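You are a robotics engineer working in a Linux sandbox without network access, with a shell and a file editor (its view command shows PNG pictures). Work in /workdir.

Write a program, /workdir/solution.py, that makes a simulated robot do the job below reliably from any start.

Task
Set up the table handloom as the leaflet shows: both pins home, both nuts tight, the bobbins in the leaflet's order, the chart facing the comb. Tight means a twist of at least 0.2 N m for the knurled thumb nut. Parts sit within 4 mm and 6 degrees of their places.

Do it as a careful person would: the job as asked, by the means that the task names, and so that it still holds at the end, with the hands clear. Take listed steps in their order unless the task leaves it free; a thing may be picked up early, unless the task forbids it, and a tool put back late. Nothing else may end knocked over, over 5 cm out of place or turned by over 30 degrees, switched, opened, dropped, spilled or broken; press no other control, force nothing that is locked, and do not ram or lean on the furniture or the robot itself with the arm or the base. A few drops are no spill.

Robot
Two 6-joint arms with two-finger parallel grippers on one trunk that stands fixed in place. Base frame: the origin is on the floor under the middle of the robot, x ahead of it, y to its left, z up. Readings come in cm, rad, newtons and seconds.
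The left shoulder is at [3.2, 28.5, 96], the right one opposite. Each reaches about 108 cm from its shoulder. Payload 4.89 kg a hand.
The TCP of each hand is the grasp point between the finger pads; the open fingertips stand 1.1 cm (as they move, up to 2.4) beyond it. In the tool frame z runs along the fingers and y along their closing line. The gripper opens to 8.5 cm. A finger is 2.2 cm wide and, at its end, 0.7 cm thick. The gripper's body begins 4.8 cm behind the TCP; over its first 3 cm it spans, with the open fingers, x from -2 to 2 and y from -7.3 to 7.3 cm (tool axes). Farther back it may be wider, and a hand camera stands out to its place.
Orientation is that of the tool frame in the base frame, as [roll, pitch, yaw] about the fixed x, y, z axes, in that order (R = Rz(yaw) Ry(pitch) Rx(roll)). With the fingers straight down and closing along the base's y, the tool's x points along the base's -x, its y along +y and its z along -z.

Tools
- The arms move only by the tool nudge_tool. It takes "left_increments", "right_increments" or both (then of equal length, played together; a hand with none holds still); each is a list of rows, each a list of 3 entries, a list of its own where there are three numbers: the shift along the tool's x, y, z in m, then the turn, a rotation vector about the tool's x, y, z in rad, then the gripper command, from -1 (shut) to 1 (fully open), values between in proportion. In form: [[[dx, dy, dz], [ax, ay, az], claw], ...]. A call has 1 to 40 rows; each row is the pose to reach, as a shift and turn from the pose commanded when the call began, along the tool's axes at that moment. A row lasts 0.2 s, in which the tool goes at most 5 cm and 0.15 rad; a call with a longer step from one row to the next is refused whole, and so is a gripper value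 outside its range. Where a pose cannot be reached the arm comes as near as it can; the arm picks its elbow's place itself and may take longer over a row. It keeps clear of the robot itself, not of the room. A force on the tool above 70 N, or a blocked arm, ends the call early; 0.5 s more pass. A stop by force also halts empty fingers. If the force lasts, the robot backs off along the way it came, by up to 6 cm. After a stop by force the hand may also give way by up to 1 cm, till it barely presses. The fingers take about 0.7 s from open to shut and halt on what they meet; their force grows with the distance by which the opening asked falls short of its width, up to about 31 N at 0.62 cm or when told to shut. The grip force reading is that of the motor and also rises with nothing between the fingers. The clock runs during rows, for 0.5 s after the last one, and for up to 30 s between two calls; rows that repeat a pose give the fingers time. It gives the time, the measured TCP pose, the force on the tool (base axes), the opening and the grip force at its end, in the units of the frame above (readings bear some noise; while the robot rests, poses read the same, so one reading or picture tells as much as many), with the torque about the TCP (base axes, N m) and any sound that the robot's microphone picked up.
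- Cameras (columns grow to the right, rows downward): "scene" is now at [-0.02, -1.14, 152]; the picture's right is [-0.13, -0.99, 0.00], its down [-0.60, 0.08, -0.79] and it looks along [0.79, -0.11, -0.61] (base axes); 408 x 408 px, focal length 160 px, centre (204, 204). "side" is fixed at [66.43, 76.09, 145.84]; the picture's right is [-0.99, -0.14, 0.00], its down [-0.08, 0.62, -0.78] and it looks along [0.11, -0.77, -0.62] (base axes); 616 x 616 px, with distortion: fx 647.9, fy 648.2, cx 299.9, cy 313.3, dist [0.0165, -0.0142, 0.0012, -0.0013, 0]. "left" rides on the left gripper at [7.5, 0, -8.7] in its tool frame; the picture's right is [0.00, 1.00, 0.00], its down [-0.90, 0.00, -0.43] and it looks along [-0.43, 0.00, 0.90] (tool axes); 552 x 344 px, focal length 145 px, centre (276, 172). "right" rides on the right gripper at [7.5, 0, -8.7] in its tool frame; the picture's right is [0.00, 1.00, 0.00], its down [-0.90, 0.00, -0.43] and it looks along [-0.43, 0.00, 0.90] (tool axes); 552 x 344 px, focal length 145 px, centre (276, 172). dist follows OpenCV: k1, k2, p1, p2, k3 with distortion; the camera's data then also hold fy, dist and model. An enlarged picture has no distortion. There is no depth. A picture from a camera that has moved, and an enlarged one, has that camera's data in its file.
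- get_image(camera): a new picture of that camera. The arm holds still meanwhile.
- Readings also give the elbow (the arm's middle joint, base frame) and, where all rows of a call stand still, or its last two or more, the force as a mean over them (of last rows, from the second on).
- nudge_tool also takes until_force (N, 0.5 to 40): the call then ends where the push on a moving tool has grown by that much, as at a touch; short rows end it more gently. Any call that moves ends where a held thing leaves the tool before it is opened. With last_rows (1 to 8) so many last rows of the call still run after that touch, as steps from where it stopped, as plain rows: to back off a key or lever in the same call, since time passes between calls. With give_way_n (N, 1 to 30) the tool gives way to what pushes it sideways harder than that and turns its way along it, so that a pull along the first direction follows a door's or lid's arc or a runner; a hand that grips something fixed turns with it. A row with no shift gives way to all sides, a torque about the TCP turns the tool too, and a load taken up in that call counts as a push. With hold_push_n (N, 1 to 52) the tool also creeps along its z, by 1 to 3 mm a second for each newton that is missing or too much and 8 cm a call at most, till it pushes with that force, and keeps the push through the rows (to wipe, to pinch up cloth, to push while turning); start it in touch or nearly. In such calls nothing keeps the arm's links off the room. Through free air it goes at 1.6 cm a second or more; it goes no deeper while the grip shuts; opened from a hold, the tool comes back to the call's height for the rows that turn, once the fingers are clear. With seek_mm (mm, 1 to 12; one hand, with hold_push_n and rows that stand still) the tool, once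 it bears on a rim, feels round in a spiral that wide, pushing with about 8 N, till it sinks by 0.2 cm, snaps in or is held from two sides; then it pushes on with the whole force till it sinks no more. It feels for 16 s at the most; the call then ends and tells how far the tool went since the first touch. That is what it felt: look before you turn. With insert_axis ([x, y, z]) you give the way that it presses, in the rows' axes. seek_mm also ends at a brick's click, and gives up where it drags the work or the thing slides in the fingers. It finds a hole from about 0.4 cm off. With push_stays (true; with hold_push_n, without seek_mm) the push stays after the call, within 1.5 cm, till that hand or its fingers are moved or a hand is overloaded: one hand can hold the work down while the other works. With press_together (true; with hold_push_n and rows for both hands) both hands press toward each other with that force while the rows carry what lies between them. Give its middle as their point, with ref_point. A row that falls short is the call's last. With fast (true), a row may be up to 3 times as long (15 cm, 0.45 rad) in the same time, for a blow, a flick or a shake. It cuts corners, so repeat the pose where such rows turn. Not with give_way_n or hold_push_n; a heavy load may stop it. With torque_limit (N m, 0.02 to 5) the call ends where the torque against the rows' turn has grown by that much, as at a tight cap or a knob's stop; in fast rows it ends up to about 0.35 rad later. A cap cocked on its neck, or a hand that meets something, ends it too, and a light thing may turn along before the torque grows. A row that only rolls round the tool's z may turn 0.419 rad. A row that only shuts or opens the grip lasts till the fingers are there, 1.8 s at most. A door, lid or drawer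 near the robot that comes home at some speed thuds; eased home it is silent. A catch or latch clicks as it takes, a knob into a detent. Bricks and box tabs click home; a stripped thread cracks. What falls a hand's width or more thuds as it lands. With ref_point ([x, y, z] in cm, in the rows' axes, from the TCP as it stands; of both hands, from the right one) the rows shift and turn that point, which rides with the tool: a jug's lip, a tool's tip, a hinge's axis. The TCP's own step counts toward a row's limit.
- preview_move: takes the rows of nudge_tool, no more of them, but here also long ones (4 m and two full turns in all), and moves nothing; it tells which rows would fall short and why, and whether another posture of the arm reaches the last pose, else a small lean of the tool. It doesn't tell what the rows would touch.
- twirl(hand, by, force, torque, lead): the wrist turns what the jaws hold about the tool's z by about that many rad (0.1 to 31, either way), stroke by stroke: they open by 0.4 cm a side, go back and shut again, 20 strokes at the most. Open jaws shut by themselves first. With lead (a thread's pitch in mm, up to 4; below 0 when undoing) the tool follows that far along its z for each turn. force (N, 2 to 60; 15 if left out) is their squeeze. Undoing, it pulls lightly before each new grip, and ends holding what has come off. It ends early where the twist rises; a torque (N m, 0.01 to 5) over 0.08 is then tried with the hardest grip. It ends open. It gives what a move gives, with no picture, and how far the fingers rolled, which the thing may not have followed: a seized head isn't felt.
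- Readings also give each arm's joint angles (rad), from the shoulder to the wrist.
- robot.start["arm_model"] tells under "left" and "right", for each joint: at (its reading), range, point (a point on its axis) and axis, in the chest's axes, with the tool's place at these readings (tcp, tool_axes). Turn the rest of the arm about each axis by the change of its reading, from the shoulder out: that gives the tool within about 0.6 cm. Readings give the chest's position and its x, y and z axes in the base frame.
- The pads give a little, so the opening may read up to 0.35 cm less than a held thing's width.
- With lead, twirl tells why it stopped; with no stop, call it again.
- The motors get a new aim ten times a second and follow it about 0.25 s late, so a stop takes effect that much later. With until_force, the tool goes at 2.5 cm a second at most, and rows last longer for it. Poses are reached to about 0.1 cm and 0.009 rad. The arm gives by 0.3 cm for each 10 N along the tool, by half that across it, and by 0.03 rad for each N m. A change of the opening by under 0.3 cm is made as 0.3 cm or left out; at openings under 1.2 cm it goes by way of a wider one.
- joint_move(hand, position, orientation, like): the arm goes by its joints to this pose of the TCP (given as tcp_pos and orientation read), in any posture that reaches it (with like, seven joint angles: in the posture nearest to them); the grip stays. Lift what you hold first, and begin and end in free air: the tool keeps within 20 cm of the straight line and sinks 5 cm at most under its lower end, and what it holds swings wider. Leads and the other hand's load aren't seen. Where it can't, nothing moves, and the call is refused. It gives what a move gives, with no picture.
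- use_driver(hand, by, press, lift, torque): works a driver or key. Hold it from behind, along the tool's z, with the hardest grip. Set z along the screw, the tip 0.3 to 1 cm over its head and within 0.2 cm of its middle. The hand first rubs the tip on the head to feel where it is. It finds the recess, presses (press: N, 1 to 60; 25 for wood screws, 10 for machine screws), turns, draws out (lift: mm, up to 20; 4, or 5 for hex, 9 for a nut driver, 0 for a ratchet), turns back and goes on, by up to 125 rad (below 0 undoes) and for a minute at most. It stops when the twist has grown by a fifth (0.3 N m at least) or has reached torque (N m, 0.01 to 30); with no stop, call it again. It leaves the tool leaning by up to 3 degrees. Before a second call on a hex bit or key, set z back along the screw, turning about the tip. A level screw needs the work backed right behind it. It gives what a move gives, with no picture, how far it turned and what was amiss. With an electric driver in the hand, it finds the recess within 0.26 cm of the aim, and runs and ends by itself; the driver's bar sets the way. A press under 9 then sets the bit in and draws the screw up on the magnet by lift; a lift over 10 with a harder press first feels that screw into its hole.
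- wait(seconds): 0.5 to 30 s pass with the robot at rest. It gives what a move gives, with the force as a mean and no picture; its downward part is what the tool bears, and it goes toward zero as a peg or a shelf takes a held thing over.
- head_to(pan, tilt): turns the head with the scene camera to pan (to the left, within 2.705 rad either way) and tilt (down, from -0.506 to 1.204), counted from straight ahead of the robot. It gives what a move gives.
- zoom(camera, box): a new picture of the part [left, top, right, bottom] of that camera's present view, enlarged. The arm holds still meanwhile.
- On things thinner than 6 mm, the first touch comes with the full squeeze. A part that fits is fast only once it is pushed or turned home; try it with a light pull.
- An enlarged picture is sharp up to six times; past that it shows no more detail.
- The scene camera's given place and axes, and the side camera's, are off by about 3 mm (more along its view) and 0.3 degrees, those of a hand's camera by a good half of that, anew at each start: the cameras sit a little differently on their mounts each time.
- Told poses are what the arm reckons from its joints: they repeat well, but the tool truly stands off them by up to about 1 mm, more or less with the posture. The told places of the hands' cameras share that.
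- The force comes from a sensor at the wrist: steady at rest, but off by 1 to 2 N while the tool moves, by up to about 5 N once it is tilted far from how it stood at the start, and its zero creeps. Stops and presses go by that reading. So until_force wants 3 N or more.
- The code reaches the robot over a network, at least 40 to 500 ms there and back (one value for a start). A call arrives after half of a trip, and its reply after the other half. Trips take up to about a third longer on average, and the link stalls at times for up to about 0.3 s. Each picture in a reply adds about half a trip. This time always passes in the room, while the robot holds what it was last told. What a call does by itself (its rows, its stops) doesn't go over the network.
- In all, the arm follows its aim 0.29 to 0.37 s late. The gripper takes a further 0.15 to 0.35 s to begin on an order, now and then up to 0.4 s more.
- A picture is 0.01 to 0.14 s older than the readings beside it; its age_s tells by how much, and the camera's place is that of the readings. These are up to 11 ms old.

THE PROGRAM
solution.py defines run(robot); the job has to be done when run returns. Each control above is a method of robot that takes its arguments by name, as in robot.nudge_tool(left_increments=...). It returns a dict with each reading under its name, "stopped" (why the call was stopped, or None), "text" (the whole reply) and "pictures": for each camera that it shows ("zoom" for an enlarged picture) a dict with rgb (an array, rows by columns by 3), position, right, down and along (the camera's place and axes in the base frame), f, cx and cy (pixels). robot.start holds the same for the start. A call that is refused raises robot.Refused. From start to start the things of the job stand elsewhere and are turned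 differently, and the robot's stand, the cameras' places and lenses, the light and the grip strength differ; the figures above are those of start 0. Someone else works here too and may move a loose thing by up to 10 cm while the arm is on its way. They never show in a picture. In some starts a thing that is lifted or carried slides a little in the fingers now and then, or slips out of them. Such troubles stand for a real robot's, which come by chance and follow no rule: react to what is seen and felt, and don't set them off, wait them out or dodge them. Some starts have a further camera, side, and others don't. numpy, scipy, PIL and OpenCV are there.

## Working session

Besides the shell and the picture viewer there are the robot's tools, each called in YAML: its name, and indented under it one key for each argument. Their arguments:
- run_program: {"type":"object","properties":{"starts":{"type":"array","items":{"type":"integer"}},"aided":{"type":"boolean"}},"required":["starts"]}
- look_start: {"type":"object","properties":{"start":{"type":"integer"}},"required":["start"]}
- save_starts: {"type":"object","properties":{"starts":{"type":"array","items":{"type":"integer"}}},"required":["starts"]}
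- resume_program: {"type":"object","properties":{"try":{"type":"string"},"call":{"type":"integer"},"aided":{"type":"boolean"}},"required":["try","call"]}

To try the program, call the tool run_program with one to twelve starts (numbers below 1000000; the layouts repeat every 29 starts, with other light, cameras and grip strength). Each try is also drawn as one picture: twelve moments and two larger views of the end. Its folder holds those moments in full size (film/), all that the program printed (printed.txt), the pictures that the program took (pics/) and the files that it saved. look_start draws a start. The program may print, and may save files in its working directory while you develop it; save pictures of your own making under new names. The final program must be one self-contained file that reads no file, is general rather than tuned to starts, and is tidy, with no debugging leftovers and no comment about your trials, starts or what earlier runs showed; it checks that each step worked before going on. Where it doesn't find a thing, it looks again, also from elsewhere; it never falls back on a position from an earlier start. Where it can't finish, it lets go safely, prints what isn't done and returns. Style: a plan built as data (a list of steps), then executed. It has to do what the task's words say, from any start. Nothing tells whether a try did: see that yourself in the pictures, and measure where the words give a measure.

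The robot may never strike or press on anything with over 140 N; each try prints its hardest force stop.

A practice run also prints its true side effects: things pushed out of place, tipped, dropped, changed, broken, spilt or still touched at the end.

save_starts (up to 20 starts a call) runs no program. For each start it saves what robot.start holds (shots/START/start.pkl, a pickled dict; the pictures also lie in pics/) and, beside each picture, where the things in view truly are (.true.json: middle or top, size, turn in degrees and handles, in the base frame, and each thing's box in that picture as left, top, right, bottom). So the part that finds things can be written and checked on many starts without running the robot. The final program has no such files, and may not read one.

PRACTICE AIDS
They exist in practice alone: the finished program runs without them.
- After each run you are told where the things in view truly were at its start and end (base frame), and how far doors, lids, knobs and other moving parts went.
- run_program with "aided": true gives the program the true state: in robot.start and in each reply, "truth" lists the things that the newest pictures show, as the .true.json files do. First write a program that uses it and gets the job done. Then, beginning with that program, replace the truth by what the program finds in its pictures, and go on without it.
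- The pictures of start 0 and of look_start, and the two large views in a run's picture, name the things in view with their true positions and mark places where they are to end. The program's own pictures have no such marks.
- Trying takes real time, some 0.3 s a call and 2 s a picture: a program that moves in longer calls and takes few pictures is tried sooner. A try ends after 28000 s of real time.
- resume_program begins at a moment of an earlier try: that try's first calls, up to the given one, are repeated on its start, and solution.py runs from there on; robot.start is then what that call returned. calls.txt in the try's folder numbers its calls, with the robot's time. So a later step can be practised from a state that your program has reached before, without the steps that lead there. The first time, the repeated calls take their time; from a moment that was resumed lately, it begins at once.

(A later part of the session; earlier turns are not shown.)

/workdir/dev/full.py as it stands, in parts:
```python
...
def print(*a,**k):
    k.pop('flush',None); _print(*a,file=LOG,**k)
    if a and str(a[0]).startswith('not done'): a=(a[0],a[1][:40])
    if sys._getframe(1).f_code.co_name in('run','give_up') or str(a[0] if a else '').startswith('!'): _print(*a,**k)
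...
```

```bash
cd /workdir && cat dev/L; cat dev/full.py; cat dev/drop.py; cat dev/debug.py; cat dev/v.py; ls runs/032_start415 | head -20
```

```text
#!/bin/bash
# L run from-pattern lines [width]
grep -v "  stock\|  mounts" /workdir/runs/$1/log.txt | awk -v pat="$2" '$0~pat{p=1} p' | grep -v "twirl 1.80" | head -${3:-30} | cut -c1-${4:-200}

import sys
LOG=open('log.txt','w',buffering=1); _print=print; RESUME=None; SKIP=()
def print(*a,**k):
    k.pop('flush',None); _print(*a,file=LOG,**k)
    if a and str(a[0]).startswith('not done'): a=(a[0],a[1][:40])
    if sys._getframe(1).f_code.co_name in('run','give_up') or str(a[0] if a else '').startswith('!'): _print(*a,**k)
NOW=[0]
_read=Arm.read
def _rd(self,reply): NOW[0]=reply.get('time_s',NOW[0]); return _read(self,reply)
Arm.read=_rd
_twirl=Arm.twirl
def _tw(self,*a):
    r=_twirl(self,*a); print(f'  t{NOW[0]} twirl {r:.2f} {show(self.pose)} gap{self.gap} {self.stopped or ""}'); return r
Arm.twirl=_tw
_bi2=Bench.__init__
def _bi3(self,robot):
    _bi2(self,robot)
    if RESUME: restore(self,RESUME)
Bench.__init__=_bi3
_lose=Bench.lose
def _ls(self,t): print(f'! lost {t.name} {t.support:.2f}/{t.shown:.1f} at {t.middle}'); _lose(self,t)
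Bench.lose=_ls
def _tell(name):
    f=globals()[name]
    def g(*a,**k):
        print(f' > {name} t{NOW[0]}',*[x.name for x in a if isinstance(x,(Arm,Body,Seat))]); return f(*a,**k)
    globals()[name]=g
for _n in('slide','make_room','lay_down','hand_over','find_in_hand','close_in','line_up','set_down'): _tell(_n)
_pick=pick
def pick(bench,arm,grip,source):
    try: _pick(bench,arm,grip,source)
    finally: print(f'  weight {source.part.name} {arm.tare-arm.lift:.1f}')
LASTV=[0]; _ov=overview
def overview(*a): LASTV[0]=_ov(*a); return LASTV[0]
def _quiet(name):
    f=globals()[name]
    def g(bench,*a):
        q=QUIET[0]; QUIET[0]=1; part=a[1] if name=='is_seated' else a[0].load; p=part.pose.copy(); S=[]; global adjust; old=adjust
        def adjust(*x,**k): r=old(*x,**k); S.append(round(part.support,2)); LASTF[:]=[x[2],r]; return r
        try: r=f(bench,*a)
        finally: QUIET[0]=q; adjust=old
        print(f'  {name} {part.name} {r} support {part.support:.2f} moved {part.middle-carry(p,part.shape.middle)} {gap_between(p,part.pose)[1]:.1f}deg',np.array(S if len(S)<9 else [S[0],max(S)]))
        if name=='find_in_hand' and len(a)==2: adjust([],[part],a[1],bench.things,(0.04,)) if 0 else PIC(bench,part,a[1])
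        return r
    globals()[name]=g
LASTF=[]
def PIC(bench,part,views):
    _count[0]+=1; r=[s for v in views for s in [Sighting(v,part,bench.things)] if len(s.points) and not s.match(0.04)]; print(f'  pic{_count[0]}')
    ims=[overlay(v,r) for v in views[:6]]; h=max(i.shape[0] for i in ims)
    cv2.imwrite(f'fit{_count[0]:03d}.jpg',np.hstack([np.pad(i,((0,h-i.shape[0]),(0,3),(0,0))) for i in ims])[...,::-1],[cv2.IMWRITE_JPEG_QUALITY,85])
_quiet('is_seated'); _quiet('find_in_hand')
_bo=Bench.back_out
def _bo2(self,arm): print('! back out',arm.name,show(arm.pose)); _bo(self,arm)
Bench.back_out=_bo2
def _wrap(step):
    def act(bench):
        n=bench.robot.n; print(f'== {step.name} call {n} t{NOW[0]} cpu{time.process_time():.0f}')
        pickle.dump(snapshot(bench),open(f'state_{n}.pkl','wb')); QUIET[0]=step is _PLAN[1]
        try: step.act(bench)
        except Trouble: _print(f'[call {n}-{bench.robot.n} t{NOW[0]:.0f}]',end=' '); raise
        except Exception: traceback.print_exc(file=sys.stdout); traceback.print_exc(file=LOG); raise
        finally:
            if step is _PLAN[0] or QUIET[0]: print('  mounts',*[show(a.camera.mount.pose) for a in bench.arms])
            if QUIET[0]:
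                print('  stock',' '.join(f'{t.name[:4]}{t.support:.2f}/{t.shown:.1f}' for t in bench.things),'missing',missing(bench))
                cv2.imwrite(f'stock_{n}.jpg',np.vstack([np.pad(i,((0,2),(0,max(0,1700-i.shape[1])),(0,0)))[:,:1700] for i in [overlay(v,[s for t in bench.things for s in [Sighting(v,t,bench.things)] if len(s.points) and not s.match(0.08)]) for v in LASTV[0]]])[...,::-1],[cv2.IMWRITE_JPEG_QUALITY,85])
    return step._replace(act=act,is_done=lambda b:step.is_done(b) or any(s in step.name for s in SKIP))
_PLAN=PLAN; PLAN=[_wrap(s) for s in PLAN]
_run=run
def run(robot):
    robot=Counted(robot); _run(robot); pickle.dump(snapshot(BENCH[0]),open(f'state_{robot.n}.pkl','wb')); print(f'end call {robot.n} t{NOW[0]} cpu{time.process_time():.0f}')

# ==== DEV ONLY: forced drops
DROPS={}; CUR=[None]
def _plan_drops(robot):
    rng=np.random.default_rng(int(abs(sum(robot.start['pictures']['scene']['position']))*1e4)+SALT)
    groups=[['left upright','right upright'],['left pin','right pin'],['comb'],['chart'],['lower beam','upper beam'],['front rod','back rod'],['head rail'],['left nut','right nut'],[f'bobbin {k}' for k in range(1,7)]]
    groups=[g for g in groups if not ONLY or any(o in g[0] for o in ONLY)]
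    for i in rng.permutation(len(groups))[:COUNT]:
        DROPS[f'put the {rng.choice(groups[i])} in place']=[int(rng.choice([1,2,2,2])),float(rng.choice([rng.uniform(.05,.3),rng.uniform(.05,1)]))]
    print('! drops',{k[8:-9]:(v[0],round(v[1],2)) for k,v in DROPS.items()})
_mv=Arm.move
def _dmove(self,waypoints,*a,**k):
    d=DROPS.get(CUR[0])
    if d and self.load is not None and self.load.goal is not None and not k.get('until_force'):
        d[0]-=1
        if d[0]==0:
            del DROPS[CUR[0]]; W=[self.pose]+list(waypoints); t=d[1]*(len(W)-1); i=int(t)
            _mv(self,W[1:i+1]+[blend(W[i],W[i+1],t-i)],*a,**k); print('! drop',self.load.name,self.load.middle)
            load,self.load=self.load,None; self.set_gap(self.gap+1.2); self.load=load; self.set_gap(0)
    return _mv(self,waypoints,*a,**k)
Arm.move=_dmove
def _cur(step):
    def act(bench): CUR[0]=step.name; step.act(bench)
    return step._replace(act=act)
_P1=PLAN[1]; PLAN=[s if s is _P1 else _cur(s) for s in PLAN]
_run3=run
def run(robot): _plan_drops(robot); _run3(robot)
SALT,COUNT,ONLY=0,3,()


# ==== DEV ONLY
import os, pickle, time, traceback
np.set_printoptions(precision=2, suppress=True, linewidth=200)
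def show(T): return f'{np.round(T[:3,3],2)}{np.round(Rotation.from_matrix(T[:3,:3]).as_euler("xyz",degrees=True),1)}'
_count = [0]
def overlay(view, sightings, up=1.0):
    im = cv2.resize(np.clip(view.tone**2-6,0,255), None, fx=up, fy=up, interpolation=cv2.INTER_CUBIC); im = (255*(np.clip(im,0,255)/255.)**0.7).astype(np.uint8)
    for s in sightings:
        if s.view is view:
            for p, n, w in zip(view.project(carry(s.thing.pose, s.points)), s.normals, s.misses()[1]):
                q = (p+0.5)*up-0.5; t = n[::-1]*(1,-1)*1.2
                cv2.line(im, tuple(((q-t)*16).astype(int)), tuple(((q+t)*16).astype(int)), (0,255,0) if w > .4 else (255,0,255), 1, cv2.LINE_AA, 4)
    return im
_adjust = adjust
QUIET = [0]
def adjust(free, seen, views, others, *a, **k):
    before = [b.pose.copy() for b in free]
    r = _adjust(free, seen, views, others, *a, **k)
    if QUIET[0]: return r
    _count[0] += 1
    print(f'  fit{_count[0]}', '; '.join(f'{b.name or "cam"} {b.support:.2f}/{b.shown:.1f} d{carry(b.pose,b.pivot)-carry(p,b.pivot)}{np.degrees(to_twist(b.pose@inverse(p))[3:]).round(1)}' for b, p in zip(free, before) if b.name))
    if not os.environ.get('NOPIC'):
        ims = [overlay(v, r) for v in views[:6]]; h = max(i.shape[0] for i in ims)
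        cv2.imwrite(f'fit{_count[0]:03d}.jpg', np.hstack([np.pad(i, ((0,h-i.shape[0]),(0,3),(0,0))) for i in ims])[..., ::-1], [cv2.IMWRITE_JPEG_QUALITY, 85])
    return r
_move = Arm.move
def _logged(self, waypoints, *a, **k):
    r = _move(self, waypoints, *a, **k); T = waypoints[-1]
    if 'slip' in r['text'] or 'left the' in r['text']: print('  TEXT', r['text'][-300:])
    if k.get('until_force') or k.get('hold_push_n') or k.get('torque_limit') or self.stopped or VERBOSE:
        print(f'  t{r["time_s"]} {self.name} -> {show(T)} err{self.pose[:3,3]-T[:3,3]} F{r[self.name+"_contact_force"]} gap{self.gap} {self.stopped or ""}')
    return r
Arm.move = _logged
VERBOSE = False
class Counted:
    def __init__(self, robot):
        self.robot, self.start, self.n = robot, dict(robot.start), 0
        if 'left' not in (self.start.get('pictures') or {}) or 'scene' not in self.start['pictures']:
            self.start['pictures'] = {c: robot.get_image(camera=c)['pictures'][c] for c in ('left', 'right', 'scene')}; self.n = 3
    def __getattr__(self, name):
        f = getattr(self.robot, name)
        if name == 'Refused': return f
        def call(**k):
            self.n += 1; r = f(**k)
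            for line in r.get('text', '').split('\n'):
                if 'sound' in line.lower() or 'heard' in line.lower(): print('  SOUND', line[:200])
            return r
        return call
def why(bench, arm, tool):
    names = ['room'] + [t.name for t in bench.things if t is not arm.load] + ['ohand', 'owrist', 'ofore']
    load = [(arm.load.shape, tool @ arm.load.local)] if arm.load else []
    out = []
    for mn, m in zip(['hand', 'wrist', 'fore', 'load'], arm.limbs(tool) + load):
        for n, o in zip(names, bench.obstacles(arm.load) + bench.other(arm).limbs()):
            r = Bench.room([m], [o], 1.8)
            if r < 1.8: out.append(f'{mn}/{n} {r:.2f}')
    p = arm.posture(tool)
    print('   at', show(tool), np.array(p[:4]) if p else None, out)
_route = Bench.route
def _r(self, arm, target, m):
    r = _route(self, arm, target, m)
    if r is None: why(self, arm, arm.pose); why(self, arm, target)
    elif VERBOSE: print('  route', [p[:3,3].round() for p in r])
    return r
Bench.route = _r
BENCH = [None]; PICS = [0]
_binit = Bench.__init__
def _bi(self, robot): _binit(self, robot); BENCH[0] = self
Bench.__init__ = _bi
_vinit = View.__init__
def _vi(self, picture, *a):
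    _vinit(self, picture, *a); self.key = (np.round(picture['position'], 2).tolist(), round(float(picture['f']), 1), round(float(picture['cx']), 1), round(float(picture['cy']), 1))
View.__init__ = _vi
KINDS = {k.name: k for k in globals().copy().values() if isinstance(k, Kind)}
def dump_body(bench, t):
    ref = lambda a: None if a is None else next((arm.name for arm in bench.arms if arm.hand is a), None) or bench.things.index(a)
    return dict(name=t.name, kind=t.kind and t.kind.name, local=t.local, prior=t.prior, anchor=ref(t.anchor), spread=t.spread, pivot=t.pivot,
                extra={k: v for k, v in vars(t).items() if k not in ('name', 'kind', 'local', 'prior', 'anchor', 'spread', 'pivot', 'shape')})
def snapshot(bench):
    return dict(head=bench.head.mount.pose, things=[dump_body(bench, t) for t in bench.things], loom={k: bench.things.index(t) for k, t in bench.loom.items()},
                arms=[dict(pose=a.pose, gap=a.gap, claw=a.claw, grasp=a.grasp, mount=a.camera.mount.pose, load=a.load and bench.things.index(a.load)) for a in bench.arms],
                extra={k: v for k, v in vars(bench).items() if k in ('wanted', 'achieved')})
def other_shape(name):
    return KINDS[name].shape
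def restore(bench, s, poses=False):
    bench.things = [Body(np.eye(4), ASTRAY, KINDS[d['kind']].shape if d['kind'] else other_shape(d['name']), d['name'], KINDS.get(d['kind'])) for d in s['things']]
    for t, d in zip(bench.things, s['things']):
        t.local, t.prior, t.spread, t.pivot = d['local'], d['prior'], d['spread'], d['pivot']; vars(t).update(d['extra'])
        a = d['anchor']; t.anchor = None if a is None else bench.arms[a == 'right'].hand if isinstance(a, str) else bench.things[a]
    bench.loom = {k: bench.things[i] for k, i in s['loom'].items()}; vars(bench).update(s['extra'])
    bench.head.mount.put(s.get('head', bench.head.mount.pose), HEAD_CAMERA)
    for a, d in zip(bench.arms, s['arms']):
        a.claw = d['claw']; a.grasp = d.get('grasp', 0); a.camera.mount.put(d['mount'], CALIBRATED, pivot=carry(inverse(LENS), Z)); a.load = None if d['load'] is None else bench.things[d['load']]
        if poses: a.hand.local, a.gap = d['pose'], d['gap']
_adjust2 = adjust
def adjust(free, seen, views, others, *a, **k):
    bench = BENCH[0]
    if not QUIET[0] and bench and all(t in bench.things for t in seen) and not os.environ.get('NOPIC'):
        s = snapshot(bench); s.update(free=[bench.things.index(t) for t in free if t in bench.things], seen=[bench.things.index(t) for t in seen],
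            views=[(v.key, v.mount.pose, v.mount in free) for v in views])
        pickle.dump(s, open(f'fit{_count[0]+1:03d}.pkl', 'wb'))
    return _adjust2(free, seen, views, others, *a, **k)
exec(open('/workdir/dev/base.py').read())
from fake import Fake
from PIL import Image
def pics_of(run):
    out=[]
    for j in sorted(glob.glob(f'/workdir/runs/{run}/pics/*.json')):
        if j.endswith('true.json'): continue
        d=json.load(open(j)); d['file']=j[:-4]+'png'; out.append(d)
    return out
_P={}
def load_fit(run,k):
    """bench and views as they were just before fit k"""
    s=pickle.load(open(f'/workdir/runs/{run}/fit{k:03d}.pkl','rb')); st=int(run.split('start')[1])
    f=Fake(st%29); bench=Bench(f); restore(bench,s,poses=True)
    if run not in _P: _P[run]=pics_of(run)
    views=[]
    for key,mount,free in s['views']:
        d=next(d for d in _P[run] if np.allclose(d['position'],key[0],atol=.011) and abs(d['f']-key[1])<.11 and abs(d['cx']-key[2])<.11 and abs(d['cy']-key[3])<.11 and (st:=1) and int(os.path.basename(d['file'])[:3])>=s.get('pic',0))
        cands=[e for e in _P[run] if all(np.allclose(e[q],d[q],atol=.011) for q in('position','f','cx','cy'))]
        t=os.path.getmtime(f'/workdir/runs/{run}/fit{k:03d}.pkl'); d=cands[0] if len(cands)==1 else min(cands,key=lambda e:abs(os.path.getmtime(e['file'])-t))
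        views.append(View(dict(d,rgb=np.float32(Image.open(d['file']).convert('RGB'))),Body(mount,HAND_CAMERA),bench.limbs())); views[-1].free=free
    return bench,views,[bench.things[i] for i in s['free']],[bench.things[i] for i in s['seen']]
def rect(view,pose,xr,zr,s=36,y=0):
    xs=np.arange(xr[0],xr[1],1/s); zs=np.arange(zr[1],zr[0],-1/s); G=np.stack(np.broadcast_arrays(xs[None],y,zs[:,None]),-1)
    im=view.sample(view.project(carry(pose,G.reshape(-1,3))).reshape(len(zs),len(xs),2))**2-6; im=(255*(np.clip(im,0,255)/255)**.7).astype(np.uint8)
    for x in range(math.ceil(xr[0]),math.ceil(xr[1])): cv2.line(im,(round((x-xr[0])*s),0),(round((x-xr[0])*s),8),(0,255,255))
    for z in range(math.ceil(zr[0]),math.ceil(zr[1])): cv2.line(im,(0,round((zr[1]-z)*s)),(8,round((zr[1]-z)*s)),(0,255,255))
    return im
calls.txt
film
film.png
fit001.jpg
fit002.jpg
fit003.jpg
fit003.pkl
fit004.jpg
fit004.pkl
fit005.jpg
fit005.pkl
fit006.jpg
fit007.jpg
fit007.pkl
fit008.jpg
fit008.pkl
fit009.jpg
fit009.pkl
fit010.jpg
fit011.jpg
```

```bash
cd /workdir && grep -n -i "chart\|inspect\|TROUBLE" runs/032_start415/log.txt | cut -c1-200 | head -90
```

```text
1:! drops {'upper beam': (1, 0.89), 'chart': (2, 0.26), 'comb': (2, 0.09)}
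110:== put the chart in place call 191 t313.2 cpu40
112:  fit31 chart 0.77/1.2 d[-0.01  0.01 -0.  ][ 0.   0.1 -0.1]
115:  find_in_hand chart None support 0.76 moved [ 0.14 -0.01  0.03] 0.4deg [0.76 0.76 0.51 0.48 0.46 0.47 0.45]
117:  weight chart 0.2
118: > line_up t335.5 left chart
119:! drop chart [86.43 13.74 90.59]
121:put the chart in place: the chart slipped out of the fingers
123:! lost chart 0.76/5.7 at [86.44 13.74 90.59]
126:== put the chart in place call 221 t351.7 cpu90
127: > make_room t351.7 chart
132:put the chart in place: the fingers met something on the way to the nut
135:! lost chart 0.57/7.7 at [94.08 13.81 74.79]
138:== put the chart in place call 272 t446.8 cpu120
140:  fit34 chart 0.51/2.7 d[-0.01 -0.17 -0.6 ][-2.3  0.4  0.6]
142:  weight chart -0.8
143:put the chart in place: the fingers met something on the way to the chart
145:! lost chart 0.61/7.7 at [92.58 14.37 76.69]
148:== put the chart in place call 323 t520.1 cpu141
150:  fit35 chart 0.46/2.7 d[-0.13 -0.09  0.05][-7.6  1.2  0.7]
152:  weight chart -1.0
153:put the chart in place: the fingers missed the chart
155:! lost chart 0.66/7.7 at [92.32 14.26 76.89]
158:== put the chart in place call 376 t604.9 cpu168
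160:  fit36 chart 0.59/2.7 d[-0.16  0.03  0.07][-0.6  0.8  0.1]
162:  weight chart 0.8
166:  fit37 chart 0.64/1.2 d[ 0.01 -0.01 -0.01][ 0.6  0.4 -0.1]
168: > line_up t677.1 right chart
169:  fit38 base 0.53/3.7 d[-0.31  0.02  0.07][ 0.  -0.   0.1]; chart 0.60/3.7 d[ 0.19 -0.04  0.06][ 0.2 -0.6  0.2]
171:  find_in_hand chart None support 0.58 moved [ 0.03  0.01 -1.62] 0.4deg [0.51 0.58]
172:  fit39 base 0.57/6.2 d[ 0.04 -0.08 -0.07][-0.1  0.1 -0.1]; chart 0.61/4.9 d[ 0.04 -0.11 -0.06][-0.1  0.2 -0.2]
174:  find_in_hand chart None support 0.66 moved [-0.  0.  0.] 0.1deg [0.66 0.66 0.59 0.59]
177:  fit40 base 0.59/4.4 d[-0.05  0.12  0.  ][ 0.1 -0.1  0.2]; chart 0.34/3.9 d[ 0.06  0.2  -0.09][ 2.5  2.8 -0.6]
178:  is_seated chart True support 0.30 moved [-0.11  0.    0.12] 4.2deg [0.29 0.3  0.29 0.34 0.28 0.27 0.27]
439:== inspect the loom call 832 t1970.9 cpu245
440:  fit93 base 0.67/7.4 d[0.15 0.08 0.03][ 0.1  0.  -0.1]; upright 0.75/6.9 d[0.17 0.15 0.03][ 0.1 -0.1  0.9]; upright 0.72/7.3 d[ 0.16  0.06 -0.02][ 0.1  0.1 -0.1]; pin 0.80/6.0 d[0.17 0.14 0.02][ 
```

```bash
cd /workdir && sed -n 158,180p runs/032_start415/log.txt | cut -c1-220; sed -n 439,446p runs/032_start415/log.txt | tr ';' '\n' | grep -i "chart\|comb"; python3 -c "
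import cv2,numpy as np
ims=[cv2.imread(f'runs/032_start415/fit{k:03d}.jpg') for k in (39,40)]
w=max(i.shape[1] for i in ims)
cv2.imwrite('/tmp/a.png',np.vstack([np.pad(i,((0,0),(0,w-i.shape[1]),(0,0))) for i in ims]))"
```

```text
== put the chart in place call 376 t604.9 cpu168
 > close_in t623.3 left
  fit36 chart 0.59/2.7 d[-0.16  0.03  0.07][-0.6  0.8  0.1]
  t633.1 left -> [87.34 13.36 77.14][177.    1.6 178.2] err[-0.01 -0.03  0.01] F[-0.7, 0.4, -0.1] gap8.48 
  weight chart 0.8
 > lay_down t637.6 left
 > hand_over t637.6 left
 > close_in t649.8 right
  fit37 chart 0.64/1.2 d[ 0.01 -0.01 -0.01][ 0.6  0.4 -0.1]
  t664.6 right -> [ 64.14  -0.72 100.75][ 148.5   12.4 -158. ] err[-0.03  0.1  -0.  ] F[1.1, 0.8, -2.1] gap1.79 
 > line_up t677.1 right chart
  fit38 base 0.53/3.7 d[-0.31  0.02  0.07][ 0.  -0.   0.1]; chart 0.60/3.7 d[ 0.19 -0.04  0.06][ 0.2 -0.6  0.2]
 > find_in_hand t682.7 right
  find_in_hand chart None support 0.58 moved [ 0.03  0.01 -1.62] 0.4deg [0.51 0.58]
  fit39 base 0.57/6.2 d[ 0.04 -0.08 -0.07][-0.1  0.1 -0.1]; chart 0.61/4.9 d[ 0.04 -0.11 -0.06][-0.1  0.2 -0.2]
 > find_in_hand t687.5 right
  find_in_hand chart None support 0.66 moved [-0.  0.  0.] 0.1deg [0.66 0.66 0.59 0.59]
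  t693.2 right -> [87.55 -7.11 86.74][179.9  15.  -83. ] err[ 0.01 -0.02 -0.04] F[0.8, -0.1, -0.9] gap0.39 
  SOUND heard: thud
  fit40 base 0.59/4.4 d[-0.05  0.12  0.  ][ 0.1 -0.1  0.2]; chart 0.34/3.9 d[ 0.06  0.2  -0.09][ 2.5  2.8 -0.6]
  is_seated chart True support 0.30 moved [-0.11  0.    0.12] 4.2deg [0.29 0.3  0.29 0.34 0.28 0.27 0.27]
== put the lower beam in place call 411 t698.8 cpu179
 > close_in t698.8 right
 comb 0.69/6.9 d[0.16 0.11 0.03][ 0.1  0.2 -0.2]
 chart 0.36/5.4 d[ 0.24 -0.01  0.06][ 0.5  1.3 -0.2]
  is_seated comb True support 0.69 moved [0.   0.01 0.01] 0.2deg [0.7  0.69 0.48 0.4  0.36 0.52 0.5 ]
```

View /tmp/a.png

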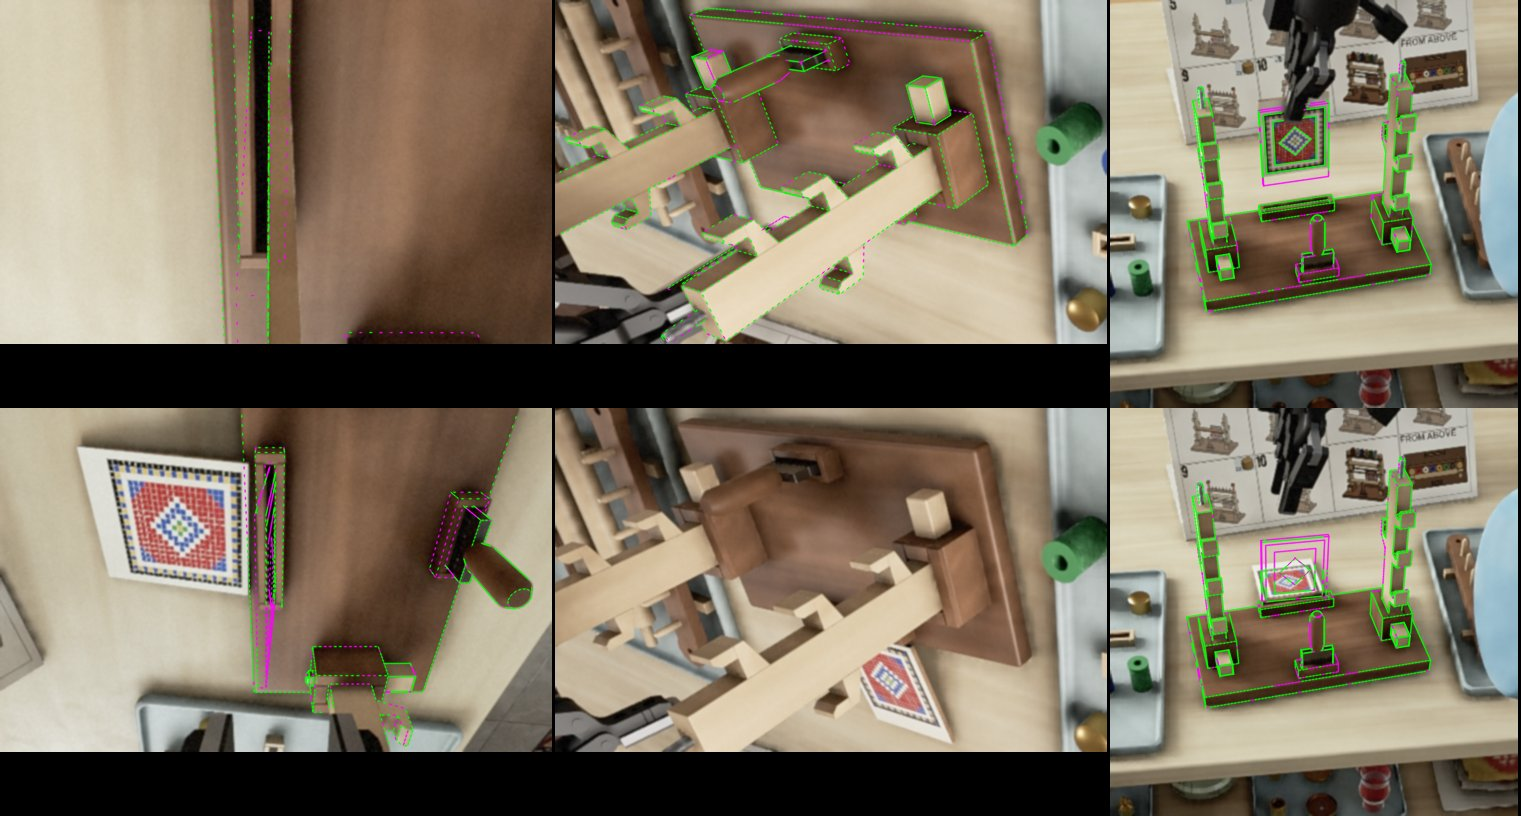

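```bash
cd /workdir && dev/L 032_start413 "== put the chart" 42 200; python3 -c "
import cv2,numpy as np
ims=[cv2.imread(f'runs/032_start413/fit{k:03d}.jpg') for k in (33,35)]
w=max(i.shape[1] for i in ims)
cv2.imwrite('/tmp/a.png',np.vstack([np.pad(i,((0,0),(0,w-i.shape[1]),(0,0))) for i in ims]))"
```

```text
== put the chart in place call 172 t270.7 cpu68
 > close_in t270.7 left
  fit29 chart 0.78/1.2 d[-0.02  0.12 -0.02][-0.1  0.2 -0.1]
  t286.5 left -> [77.03 39.56 83.41][-180.   -0.   90.] err[0.01 0.04 0.04] F[-0.1, 0.2, 0.5] gap1.75 
 > find_in_hand t291.1 left
  find_in_hand chart None support 0.61 moved [ 0.02 -0.23  0.02] 0.5deg [0.61 0.61 0.54 0.54 0.51 0.5  0.46]
  pic30
  weight chart 0.9
 > line_up t291.1 left chart
! drop chart [77.01 39.28 84.41]
put the chart in place: the chart slipped out of the fingers
== find the parts and read the leaflet call 186 t298.5 cpu69
! lost chart 0.61/5.8 at [77.01 39.29 84.41]
== put the chart in place call 202 t306.2 cpu71
 > close_in t315.9 left
  fit31 chart 0.53/1.2 d[-0.14 -0.12 -0.51][-2.2  2.2  3.6]
  t327.6 left -> [76.82 39.24 83.52][-179.8    0.4   92.9] err[ 0.03  0.02 -0.07] F[-0.7, 0.6, 0.1] gap1.82 
 > find_in_hand t332.5 left
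  find_in_hand chart None support 0.64 moved [-0.03  0.08 -0.11] 0.7deg [0.64 0.64 0.57 0.53 0.49 0.5  0.46]
  pic32
  weight chart 0.7
 > line_up t332.5 left chart
  fit33 base 0.61/5.8 d[ 0.01  0.03 -0.03][ 0.2 -0.   0.2]; chart 0.68/5.3 d[0.04 0.12 0.03][-0.1 -0.  -0.2]
 > find_in_hand t339.8 left
  find_in_hand chart None support 0.75 moved [0.01 0.01 0.61] 0.1deg [0.64 0.75 0.62 0.57 0.49 0.49 0.48]
  fit34 base 0.62/5.8 d[-0.02  0.04  0.02][-0.  0.  0.]; chart 0.78/5.3 d[ 0.    0.05 -0.02][-0.1 -0.1  0. ]
 > find_in_hand t342.9 left
  find_in_hand chart None support 0.79 moved [-0. -0.  0.] 0.0deg [0.79 0.79 0.79 0.56 0.55 0.53 0.52]
  t348.5 left -> [79.11  3.52 83.87][-179.9    0.5   92.2] err[ 0.04 -0.03  0.8 ] F[-0.7, 0.2, 1.5] gap0.4 stopped in row 15 (left hand): the force on the tool changed by as much as was asked; the com
 > line_up t350.9 left chart
  fit35 base 0.62/5.8 d[-0.  0.  0.][0. 0. 0.]; chart 0.78/5.4 d[-0.02  0.01  0.02][ 0.1 -0.   0.2]
 > find_in_hand t350.9 left
  find_in_hand chart None support 0.78 moved [-0. -0.  0.] 0.0deg [0.78 0.78]
  t357.8 left -> [79.13  3.52 83.86][-179.9    0.6   92.1] err[-0.   -0.02  0.79] F[-1.1, 0.0, 1.1] gap0.4 stopped in row 15 (left hand): the force on the tool changed by as much as was asked; the com
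 > line_up t360.2 left chart
  fit36 base 0.62/5.9 d[0. 0. 0.][ 0. -0. -0.]; chart 0.78/5.3 d[ 0.02  0.01 -0.01][ 0.1  0.  -0.1]
 > find_in_hand t360.2 left
  find_in_hand chart None support 0.78 moved [-0. -0.  0.] 0.0deg [0.78 0.79]
  t367.1 left -> [79.11  3.51 83.87][-179.9    0.6   92.1] err[0.04 0.02 0.77] F[-1.3, 0.1, 1.2] gap0.4 stopped in row 15 (left hand): the force on the tool changed by as much as was asked; the comman
put the chart in place: the chart does not go in
== find the parts and read the leaflet call 233 t369.5 cpu77
== put the chart in place call 249 t378.9 cpu78
```

```bash
cd /workdir && cat runs/03[12]_start*/log.txt runs/028_start*/log.txt | grep "is_seated" | awk '{k=$2; r=$3; s=$5; if($2=="head"){k="rail"; r=$4; s=$6}; print k, r, s}' | sort | python3 -c "
import sys,collections,numpy as np
d=collections.defaultdict(list)
for l in sys.stdin:
    k,r,s=l.split(); d[k,r].append(float(s))
for k,v in d.items(): v=np.sort(v); print(k,len(v),v[:8],np.median(v))
"; grep -h "SOUND" runs/03[12]_start*/log.txt runs/028_start*/log.txt | sort | uniq -c; for r in runs/031_start*; do grep "fit.*base.*upright.*pin.*bobbin" $r/log.txt | tail -1 | tr ';' '\n' | awk '{n=$1; s=$2; if($1~/^fit/){n=$2;s=$3}; if(n=="head"){n="rail"; s=$3}; printf "%s%s ", substr(n,1,2), s} END{print ""}'; done
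```

```text
('beam', 'True') 63 [0.57 0.58 0.59 0.59 0.59 0.59 0.6  0.6 ] 0.67
('bobbin', 'True') 162 [0.63 0.64 0.66 0.68 0.68 0.69 0.7  0.71] 0.77
('chart', 'True') 37 [0.3  0.7  0.7  0.73 0.74 0.74 0.75 0.75] 0.78
('comb', 'False') 2 [0.61 0.65] 0.63
('comb', 'True') 61 [0.56 0.59 0.6  0.62 0.63 0.63 0.63 0.63] 0.68
('nut', 'True') 58 [0.58 0.59 0.6  0.62 0.62 0.62 0.62 0.63] 0.67
('pin', 'False') 1 [0.71] 0.71
('pin', 'True') 68 [0.53 0.59 0.6  0.61 0.61 0.63 0.63 0.63] 0.69
('rail', 'True') 31 [0.5  0.6  0.64 0.66 0.66 0.67 0.69 0.69] 0.71
('rod', 'True') 63 [0.65 0.67 0.67 0.68 0.68 0.69 0.69 0.69] 0.73
('upright', 'True') 68 [0.63 0.64 0.66 0.66 0.69 0.69 0.69 0.7 ] 0.73
     10   SOUND heard: thud
      1   SOUND heard: thud, thud
ba0.66/7.5 up0.75/7.4 up0.74/7.3 pi0.76/6.1 pi0.69/6.3 co0.70/6.9 ch0.76/6.5 be0.62/5.9 ro0.67/7.1 ro0.72/5.6 be0.61/5.7 ra0.78/6.7 nu0.64/7.5 nu0.66/7.4 bo0.74/7.5 bo0.73/7.4 bo0.71/7.4 bo0.75/7.4 bo0.74/7.4 bo0.71/7.4 
ba0.61/7.4 up0.74/7.1 up0.68/6.9 pi0.72/6.2 pi0.75/6.1 co0.68/6.9 ch0.58/6.2 be0.70/5.3 ro0.70/6.7 ro0.73/5.7 be0.70/5.2 ra0.80/6.7 nu0.65/7.4 nu0.66/7.4 bo0.80/7.0 bo0.88/7.0 bo0.86/7.0 bo0.84/7.0 bo0.82/7.0 bo0.81/7.0 
ba0.60/7.4 up0.72/6.9 up0.73/7.0 pi0.79/6.1 pi0.77/6.1 co0.69/6.9 ch0.70/5.9 be0.66/5.3 ro0.70/6.7 ro0.81/5.6 be0.63/5.2 ra0.80/6.6 nu0.63/7.0 nu0.68/7.4 bo0.78/7.1 bo0.84/7.0 bo0.84/7.0 bo0.84/7.0 bo0.69/7.0 bo0.80/7.0 
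ba0.66/7.4 up0.69/7.2 up0.71/6.9 pi0.73/6.2 pi0.75/6.1 co0.63/6.9 ch0.73/6.0 be0.64/5.5 ro0.69/6.7 ro0.74/5.7 be0.64/5.3 ra0.72/6.6 nu0.61/7.4 nu0.68/7.4 bo0.72/7.0 bo0.75/7.0 bo0.72/7.1 bo0.74/7.0 bo0.69/7.0 bo0.69/7.1 
ba0.67/7.4 up0.74/7.3 up0.78/6.8 pi0.78/6.1 pi0.78/6.1 co0.69/6.9 ch0.81/5.7 be0.61/5.4 ro0.74/6.8 ro0.79/5.8 be0.58/5.2 ra0.70/6.6 nu0.61/7.5 nu0.69/7.4 bo0.78/7.4 bo0.76/7.3 bo0.77/7.3 bo0.77/7.0 bo0.76/7.3 bo0.72/7.2 

ba0.67/7.4 up0.67/6.8 up0.73/7.2 pi0.72/6.1 pi0.77/6.2 co0.63/6.9 ch0.70/6.2 be0.60/5.3 ro0.67/6.8 ro0.75/5.8 be0.48/5.2 ra0.72/6.6 nu0.62/7.4 nu0.64/7.4 bo0.69/7.0 bo0.72/7.0 bo0.71/7.0 bo0.75/7.0 bo0.69/7.0 bo0.70/7.0 
ba0.69/7.4 up0.72/6.8 up0.73/7.2 pi0.77/6.1 pi0.76/6.1 co0.70/6.9 ch0.69/5.7 be0.59/5.3 ro0.69/6.8 ro0.76/5.7 be0.49/5.2 ra0.71/6.6 nu0.62/7.4 nu0.66/7.4 bo0.73/7.0 bo0.73/7.0 bo0.72/7.2 bo0.75/7.0 bo0.69/7.0 bo0.74/7.1 
ba0.64/7.4 up0.68/6.9 up0.70/7.1 pi0.79/6.1 pi0.75/6.1 co0.65/6.9 ch0.69/6.0 be0.62/5.3 ro0.67/6.7 ro0.78/5.6 be0.55/5.2 ra0.74/6.7 nu0.57/6.9 nu0.72/6.9 bo0.78/7.0 bo0.77/7.0 bo0.74/7.0 bo0.79/7.0 bo0.71/7.0 bo0.71/7.0 
ba0.67/7.3 up0.72/7.1 up0.74/6.8 pi0.77/6.0 pi0.76/5.9 co0.72/6.9 ch0.78/6.3 be0.61/5.7 ro0.70/6.8 ro0.73/5.5 be0.62/5.4 ra0.74/6.7 nu0.67/7.4 nu0.65/7.4 bo0.77/7.4 bo0.78/7.3 bo0.77/7.3 bo0.77/7.0 bo0.77/7.1 bo0.77/7.0 
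ba0.62/7.4 up0.74/7.2 up0.75/6.9 pi0.76/6.2 pi0.78/6.1 co0.69/6.9 ch0.68/6.0 be0.67/5.4 ro0.71/6.8 ro0.76/5.9 be0.66/5.3 ra0.78/6.7 nu0.69/7.3 nu0.69/7.4 bo0.78/7.2 bo0.82/7.3 bo0.85/7.1 bo0.87/7.0 bo0.83/7.0 bo0.82/7.0 
ba0.69/7.4 up0.67/6.9 up0.76/7.0 pi0.83/6.0 pi0.76/6.1 co0.67/6.9 ch0.75/5.8 be0.57/5.3 ro0.70/6.6 ro0.80/5.6 be0.55/5.2 ra0.75/6.6 nu0.61/7.4 nu0.66/7.4 bo0.77/7.1 bo0.74/7.0 bo0.70/7.1 bo0.76/7.0 bo0.67/7.1 bo0.72/7.0 
```

View /tmp/a.png

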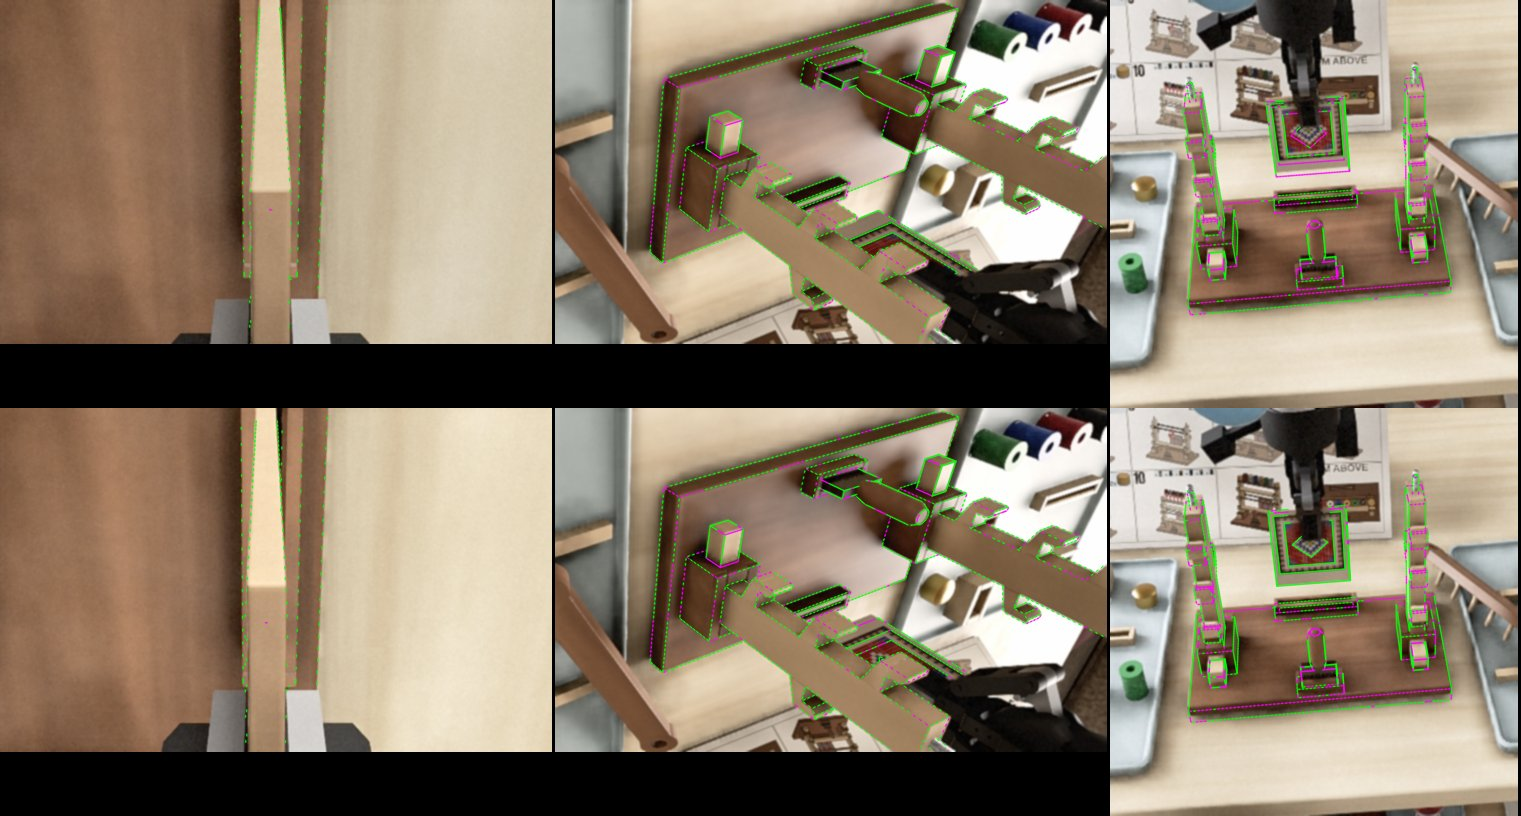

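```bash
cd /workdir && ls runs/032_start413 | grep -v "fit\|state\|stock"; ls runs | awk -F'start' '$2%29==7'; python3 - <<'E'
import json,glob
for s in (7,8,9):
    f=sorted(glob.glob(f'shots/{s}/pics/*scene*.true.json'))
    if f:
        d=json.load(open(f[0])); L=d if isinstance(d,list) else d.get('things',d)
        print(s,[t for t in L if 'chart' in str(t)])
E
dev/L 032_start413 "== put the chart" 200 170 | grep "put the chart\|left ->\|right ->\|lost\|not done" | cut -c1-150 | head -50
```

```text
calls.txt
film
film.png
log.txt
pics
printed.txt
solution.py
016_start7
017_start7
019_start7
028_start326
032_start413
7 [{'name': 'carpet chart', 'centre': [77.0, 39.5, 79.6], 'size': [8.0, 0.4, 10.0], 'yaw': -90.0, 'tilt': 0, 'foot_top_z': [74.6, 84.6], 'box': [96, 234, 118, 249]}]
8 [{'name': 'carpet chart', 'centre': [79.2, 43.9, 79.6], 'size': [8.0, 0.4, 10.0], 'yaw': -90.0, 'tilt': 0, 'foot_top_z': [74.6, 84.6], 'box': [122, 191, 139, 202]}]
9 [{'name': 'carpet chart', 'centre': [85.5, 28.9, 79.6], 'size': [8.0, 0.4, 10.0], 'yaw': -91.0, 'tilt': 0, 'foot_top_z': [74.6, 84.6], 'box': [157, 198, 168, 205]}]
== put the chart in place call 172 t270.7 cpu68
  t286.5 left -> [77.03 39.56 83.41][-180.   -0.   90.] err[0.01 0.04 0.04] F[-0.1, 0.2, 0.5] gap1.75 
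put the chart in place: the chart slipped out of the fingers
! lost chart 0.61/5.8 at [77.01 39.29 84.41]
== put the chart in place call 202 t306.2 cpu71
  t327.6 left -> [76.82 39.24 83.52][-179.8    0.4   92.9] err[ 0.03  0.02 -0.07] F[-0.7, 0.6, 0.1] gap1.82 
  t348.5 left -> [79.11  3.52 83.87][-179.9    0.5   92.2] err[ 0.04 -0.03  0.8 ] F[-0.7, 0.2, 1.5] gap0.4 stopped in row 15 (left hand): the force on
  t357.8 left -> [79.13  3.52 83.86][-179.9    0.6   92.1] err[-0.   -0.02  0.79] F[-1.1, 0.0, 1.1] gap0.4 stopped in row 15 (left hand): the force on
  t367.1 left -> [79.11  3.51 83.87][-179.9    0.6   92.1] err[0.04 0.02 0.77] F[-1.3, 0.1, 1.2] gap0.4 stopped in row 15 (left hand): the force on th
put the chart in place: the chart does not go in
== put the chart in place call 249 t378.9 cpu78
  t399.6 left -> [79.13  3.51 83.84][-179.8    0.6   92. ] err[ 0.03 -0.01  0.79] F[-0.9, 0.7, 0.9] gap0.4 stopped in row 16 (left hand): the force on
  t408.9 left -> [79.14  3.52 83.86][-179.9    0.7   92. ] err[ 0.04 -0.02  0.78] F[-0.9, 0.5, 0.5] gap0.4 stopped in row 15 (left hand): the force on
  t418.2 left -> [79.12  3.53 83.86][-179.9    0.7   92. ] err[ 0.04 -0.02  0.77] F[-1.5, 0.6, 1.3] gap0.4 stopped in row 15 (left hand): the force on
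put the chart in place: the chart does not go in
== put the chart in place call 282 t430.1 cpu85
  t450.7 left -> [79.13  3.52 83.84][-179.9    0.7   92.1] err[0.04 0.01 0.78] F[-0.7, 1.4, 0.6] gap0.4 stopped in row 16 (left hand): the force on th
  t459.8 left -> [79.12  3.55 83.86][-180.     0.7   92. ] err[0.01 0.   0.78] F[-0.3, 0.6, 1.1] gap0.4 stopped in row 15 (left hand): the force on th
  t469.2 left -> [79.12  3.53 83.82][-179.9    0.8   92. ] err[0.05 0.03 0.83] F[-0.5, 0.3, 1.6] gap0.4 stopped in row 15 (left hand): the force on th
  t486.7 left -> [79.17  3.56 84.65][-179.9    0.7   91.9] err[-0.05 -0.02 -0.02] F[-1.9, -3.3, 7.7] gap0.4 
  t488.3 left -> [79.12  3.54 83.82][-179.6    0.7   91. ] err[ 0.03 -0.    0.8 ] F[-3.6, -2.0, 22.0] gap0.4 
put the chart in place: the chart does not go in
== put the chart in place call 317 t500.2 cpu90
  t520.9 left -> [79.03  3.43 83.76][-180.     0.7   91.6] err[0.07 0.01 0.85] F[-0.3, 0.7, 1.3] gap0.4 stopped in row 15 (left hand): the force on th
  t530.0 left -> [79.02  3.48 83.8 ][-179.9    1.    91.6] err[ 0.02 -0.01  0.81] F[-1.4, 0.9, 1.4] gap0.4 stopped in row 15 (left hand): the force on
  t539.4 left -> [79.05  3.48 83.76][-179.9    1.2   91.6] err[ 0.03 -0.    0.82] F[-0.6, 0.0, 0.9] gap0.4 stopped in row 15 (left hand): the force on
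  t556.9 left -> [79.08  3.48 84.58][-179.7    1.1   91.5] err[-0.21  0.09 -0.03] F[-0.9, -1.8, 6.4] gap0.4 
  t558.6 left -> [78.87  3.57 83.76][-179.7    1.1   90.8] err[ 0.02 -0.    0.79] F[-0.5, 0.6, 0.8] gap0.4 stopped in row 3 (left hand): the force on 
put the chart in place: the chart does not go in
== put the chart in place call 352 t570.5 cpu96
  t591.4 left -> [78.8   3.49 83.76][180.    1.1  91.1] err[0.04 0.02 0.8 ] F[-0.8, 0.7, 0.8] gap0.4 stopped in row 16 (left hand): the force on the t
  t600.6 left -> [78.8   3.54 83.69][-180.     1.2   90.9] err[ 0.05 -0.03  0.86] F[-0.5, 0.3, 0.3] gap0.4 stopped in row 15 (left hand): the force on
  t618.1 left -> [78.85  3.51 84.55][180.    1.2  90.9] err[-0.17  0.19 -0.02] F[-0.4, -1.1, 6.5] gap0.4 
  t619.8 left -> [78.68  3.7  83.69][179.9   1.2  90.3] err[ 0.01 -0.01  0.84] F[-0.5, 0.5, 1.2] gap0.4 stopped in row 3 (left hand): the force on the
  t629.1 left -> [78.65  3.63 83.73][-180.     1.3   90.9] err[0.06 0.03 0.79] F[-1.1, 0.6, 1.0] gap0.4 stopped in row 15 (left hand): the force on th
put the chart in place: the chart does not go in
  t657.0 left -> [76.88 39.02 82.68][179.6   1.9  92.2] err[-0.   -0.03  1.77] F[0.1, 1.4, 0.8] gap0.4 stopped in row 7 (left hand): the force on the 
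  t664.4 left -> [76.92 39.   74.  ][179.9   1.9  92.3] err[ 0.02  0.04 10.45] F[-0.6, 0.7, 1.5] gap0.4 stopped in row 10 (left hand): the force on th
not done: put the chart in place; put the lower beam in place; put the front rod in place; put the back rod in place; put the upper beam in place; put
```

```bash
cd /workdir && python3 -c "
import cv2,numpy as np
ims=[cv2.imread(f'runs/032_start413/fit{k:03d}.jpg') for k in (29,30,31,32)]
print([i.shape for i in ims])
r=[np.hstack([np.pad(i,((0,408-i.shape[0]),(0,0),(0,0))) for i in p]) for p in (ims[:2],ims[2:])]
w=max(i.shape[1] for i in r)
cv2.imwrite('/tmp/a.png',np.vstack([np.pad(i,((0,0),(0,w-i.shape[1]),(0,0))) for i in r]))"; ls runs/032_start413/film; tail -5 runs/032_start413/printed.txt | cut -c1-200
```

```text
[(344, 555, 3), (408, 1521, 3), (344, 555, 3), (408, 1521, 3)]
00_0s.png
01_48s.png
02_78s.png
03_103s.png
04_144s.png
05_181s.png
06_218s.png
07_280s.png
08_351s.png
09_445s.png
10_557s.png
11_676s.png
[call 282-301 t491] put the chart in place: the chart does not go in
[call 317-336 t561] put the chart in place: the chart does not go in
[call 352-371 t631] put the chart in place: the chart does not go in
not done: put the chart in place; put the lower be
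end call 396 t676.0 cpu106
```

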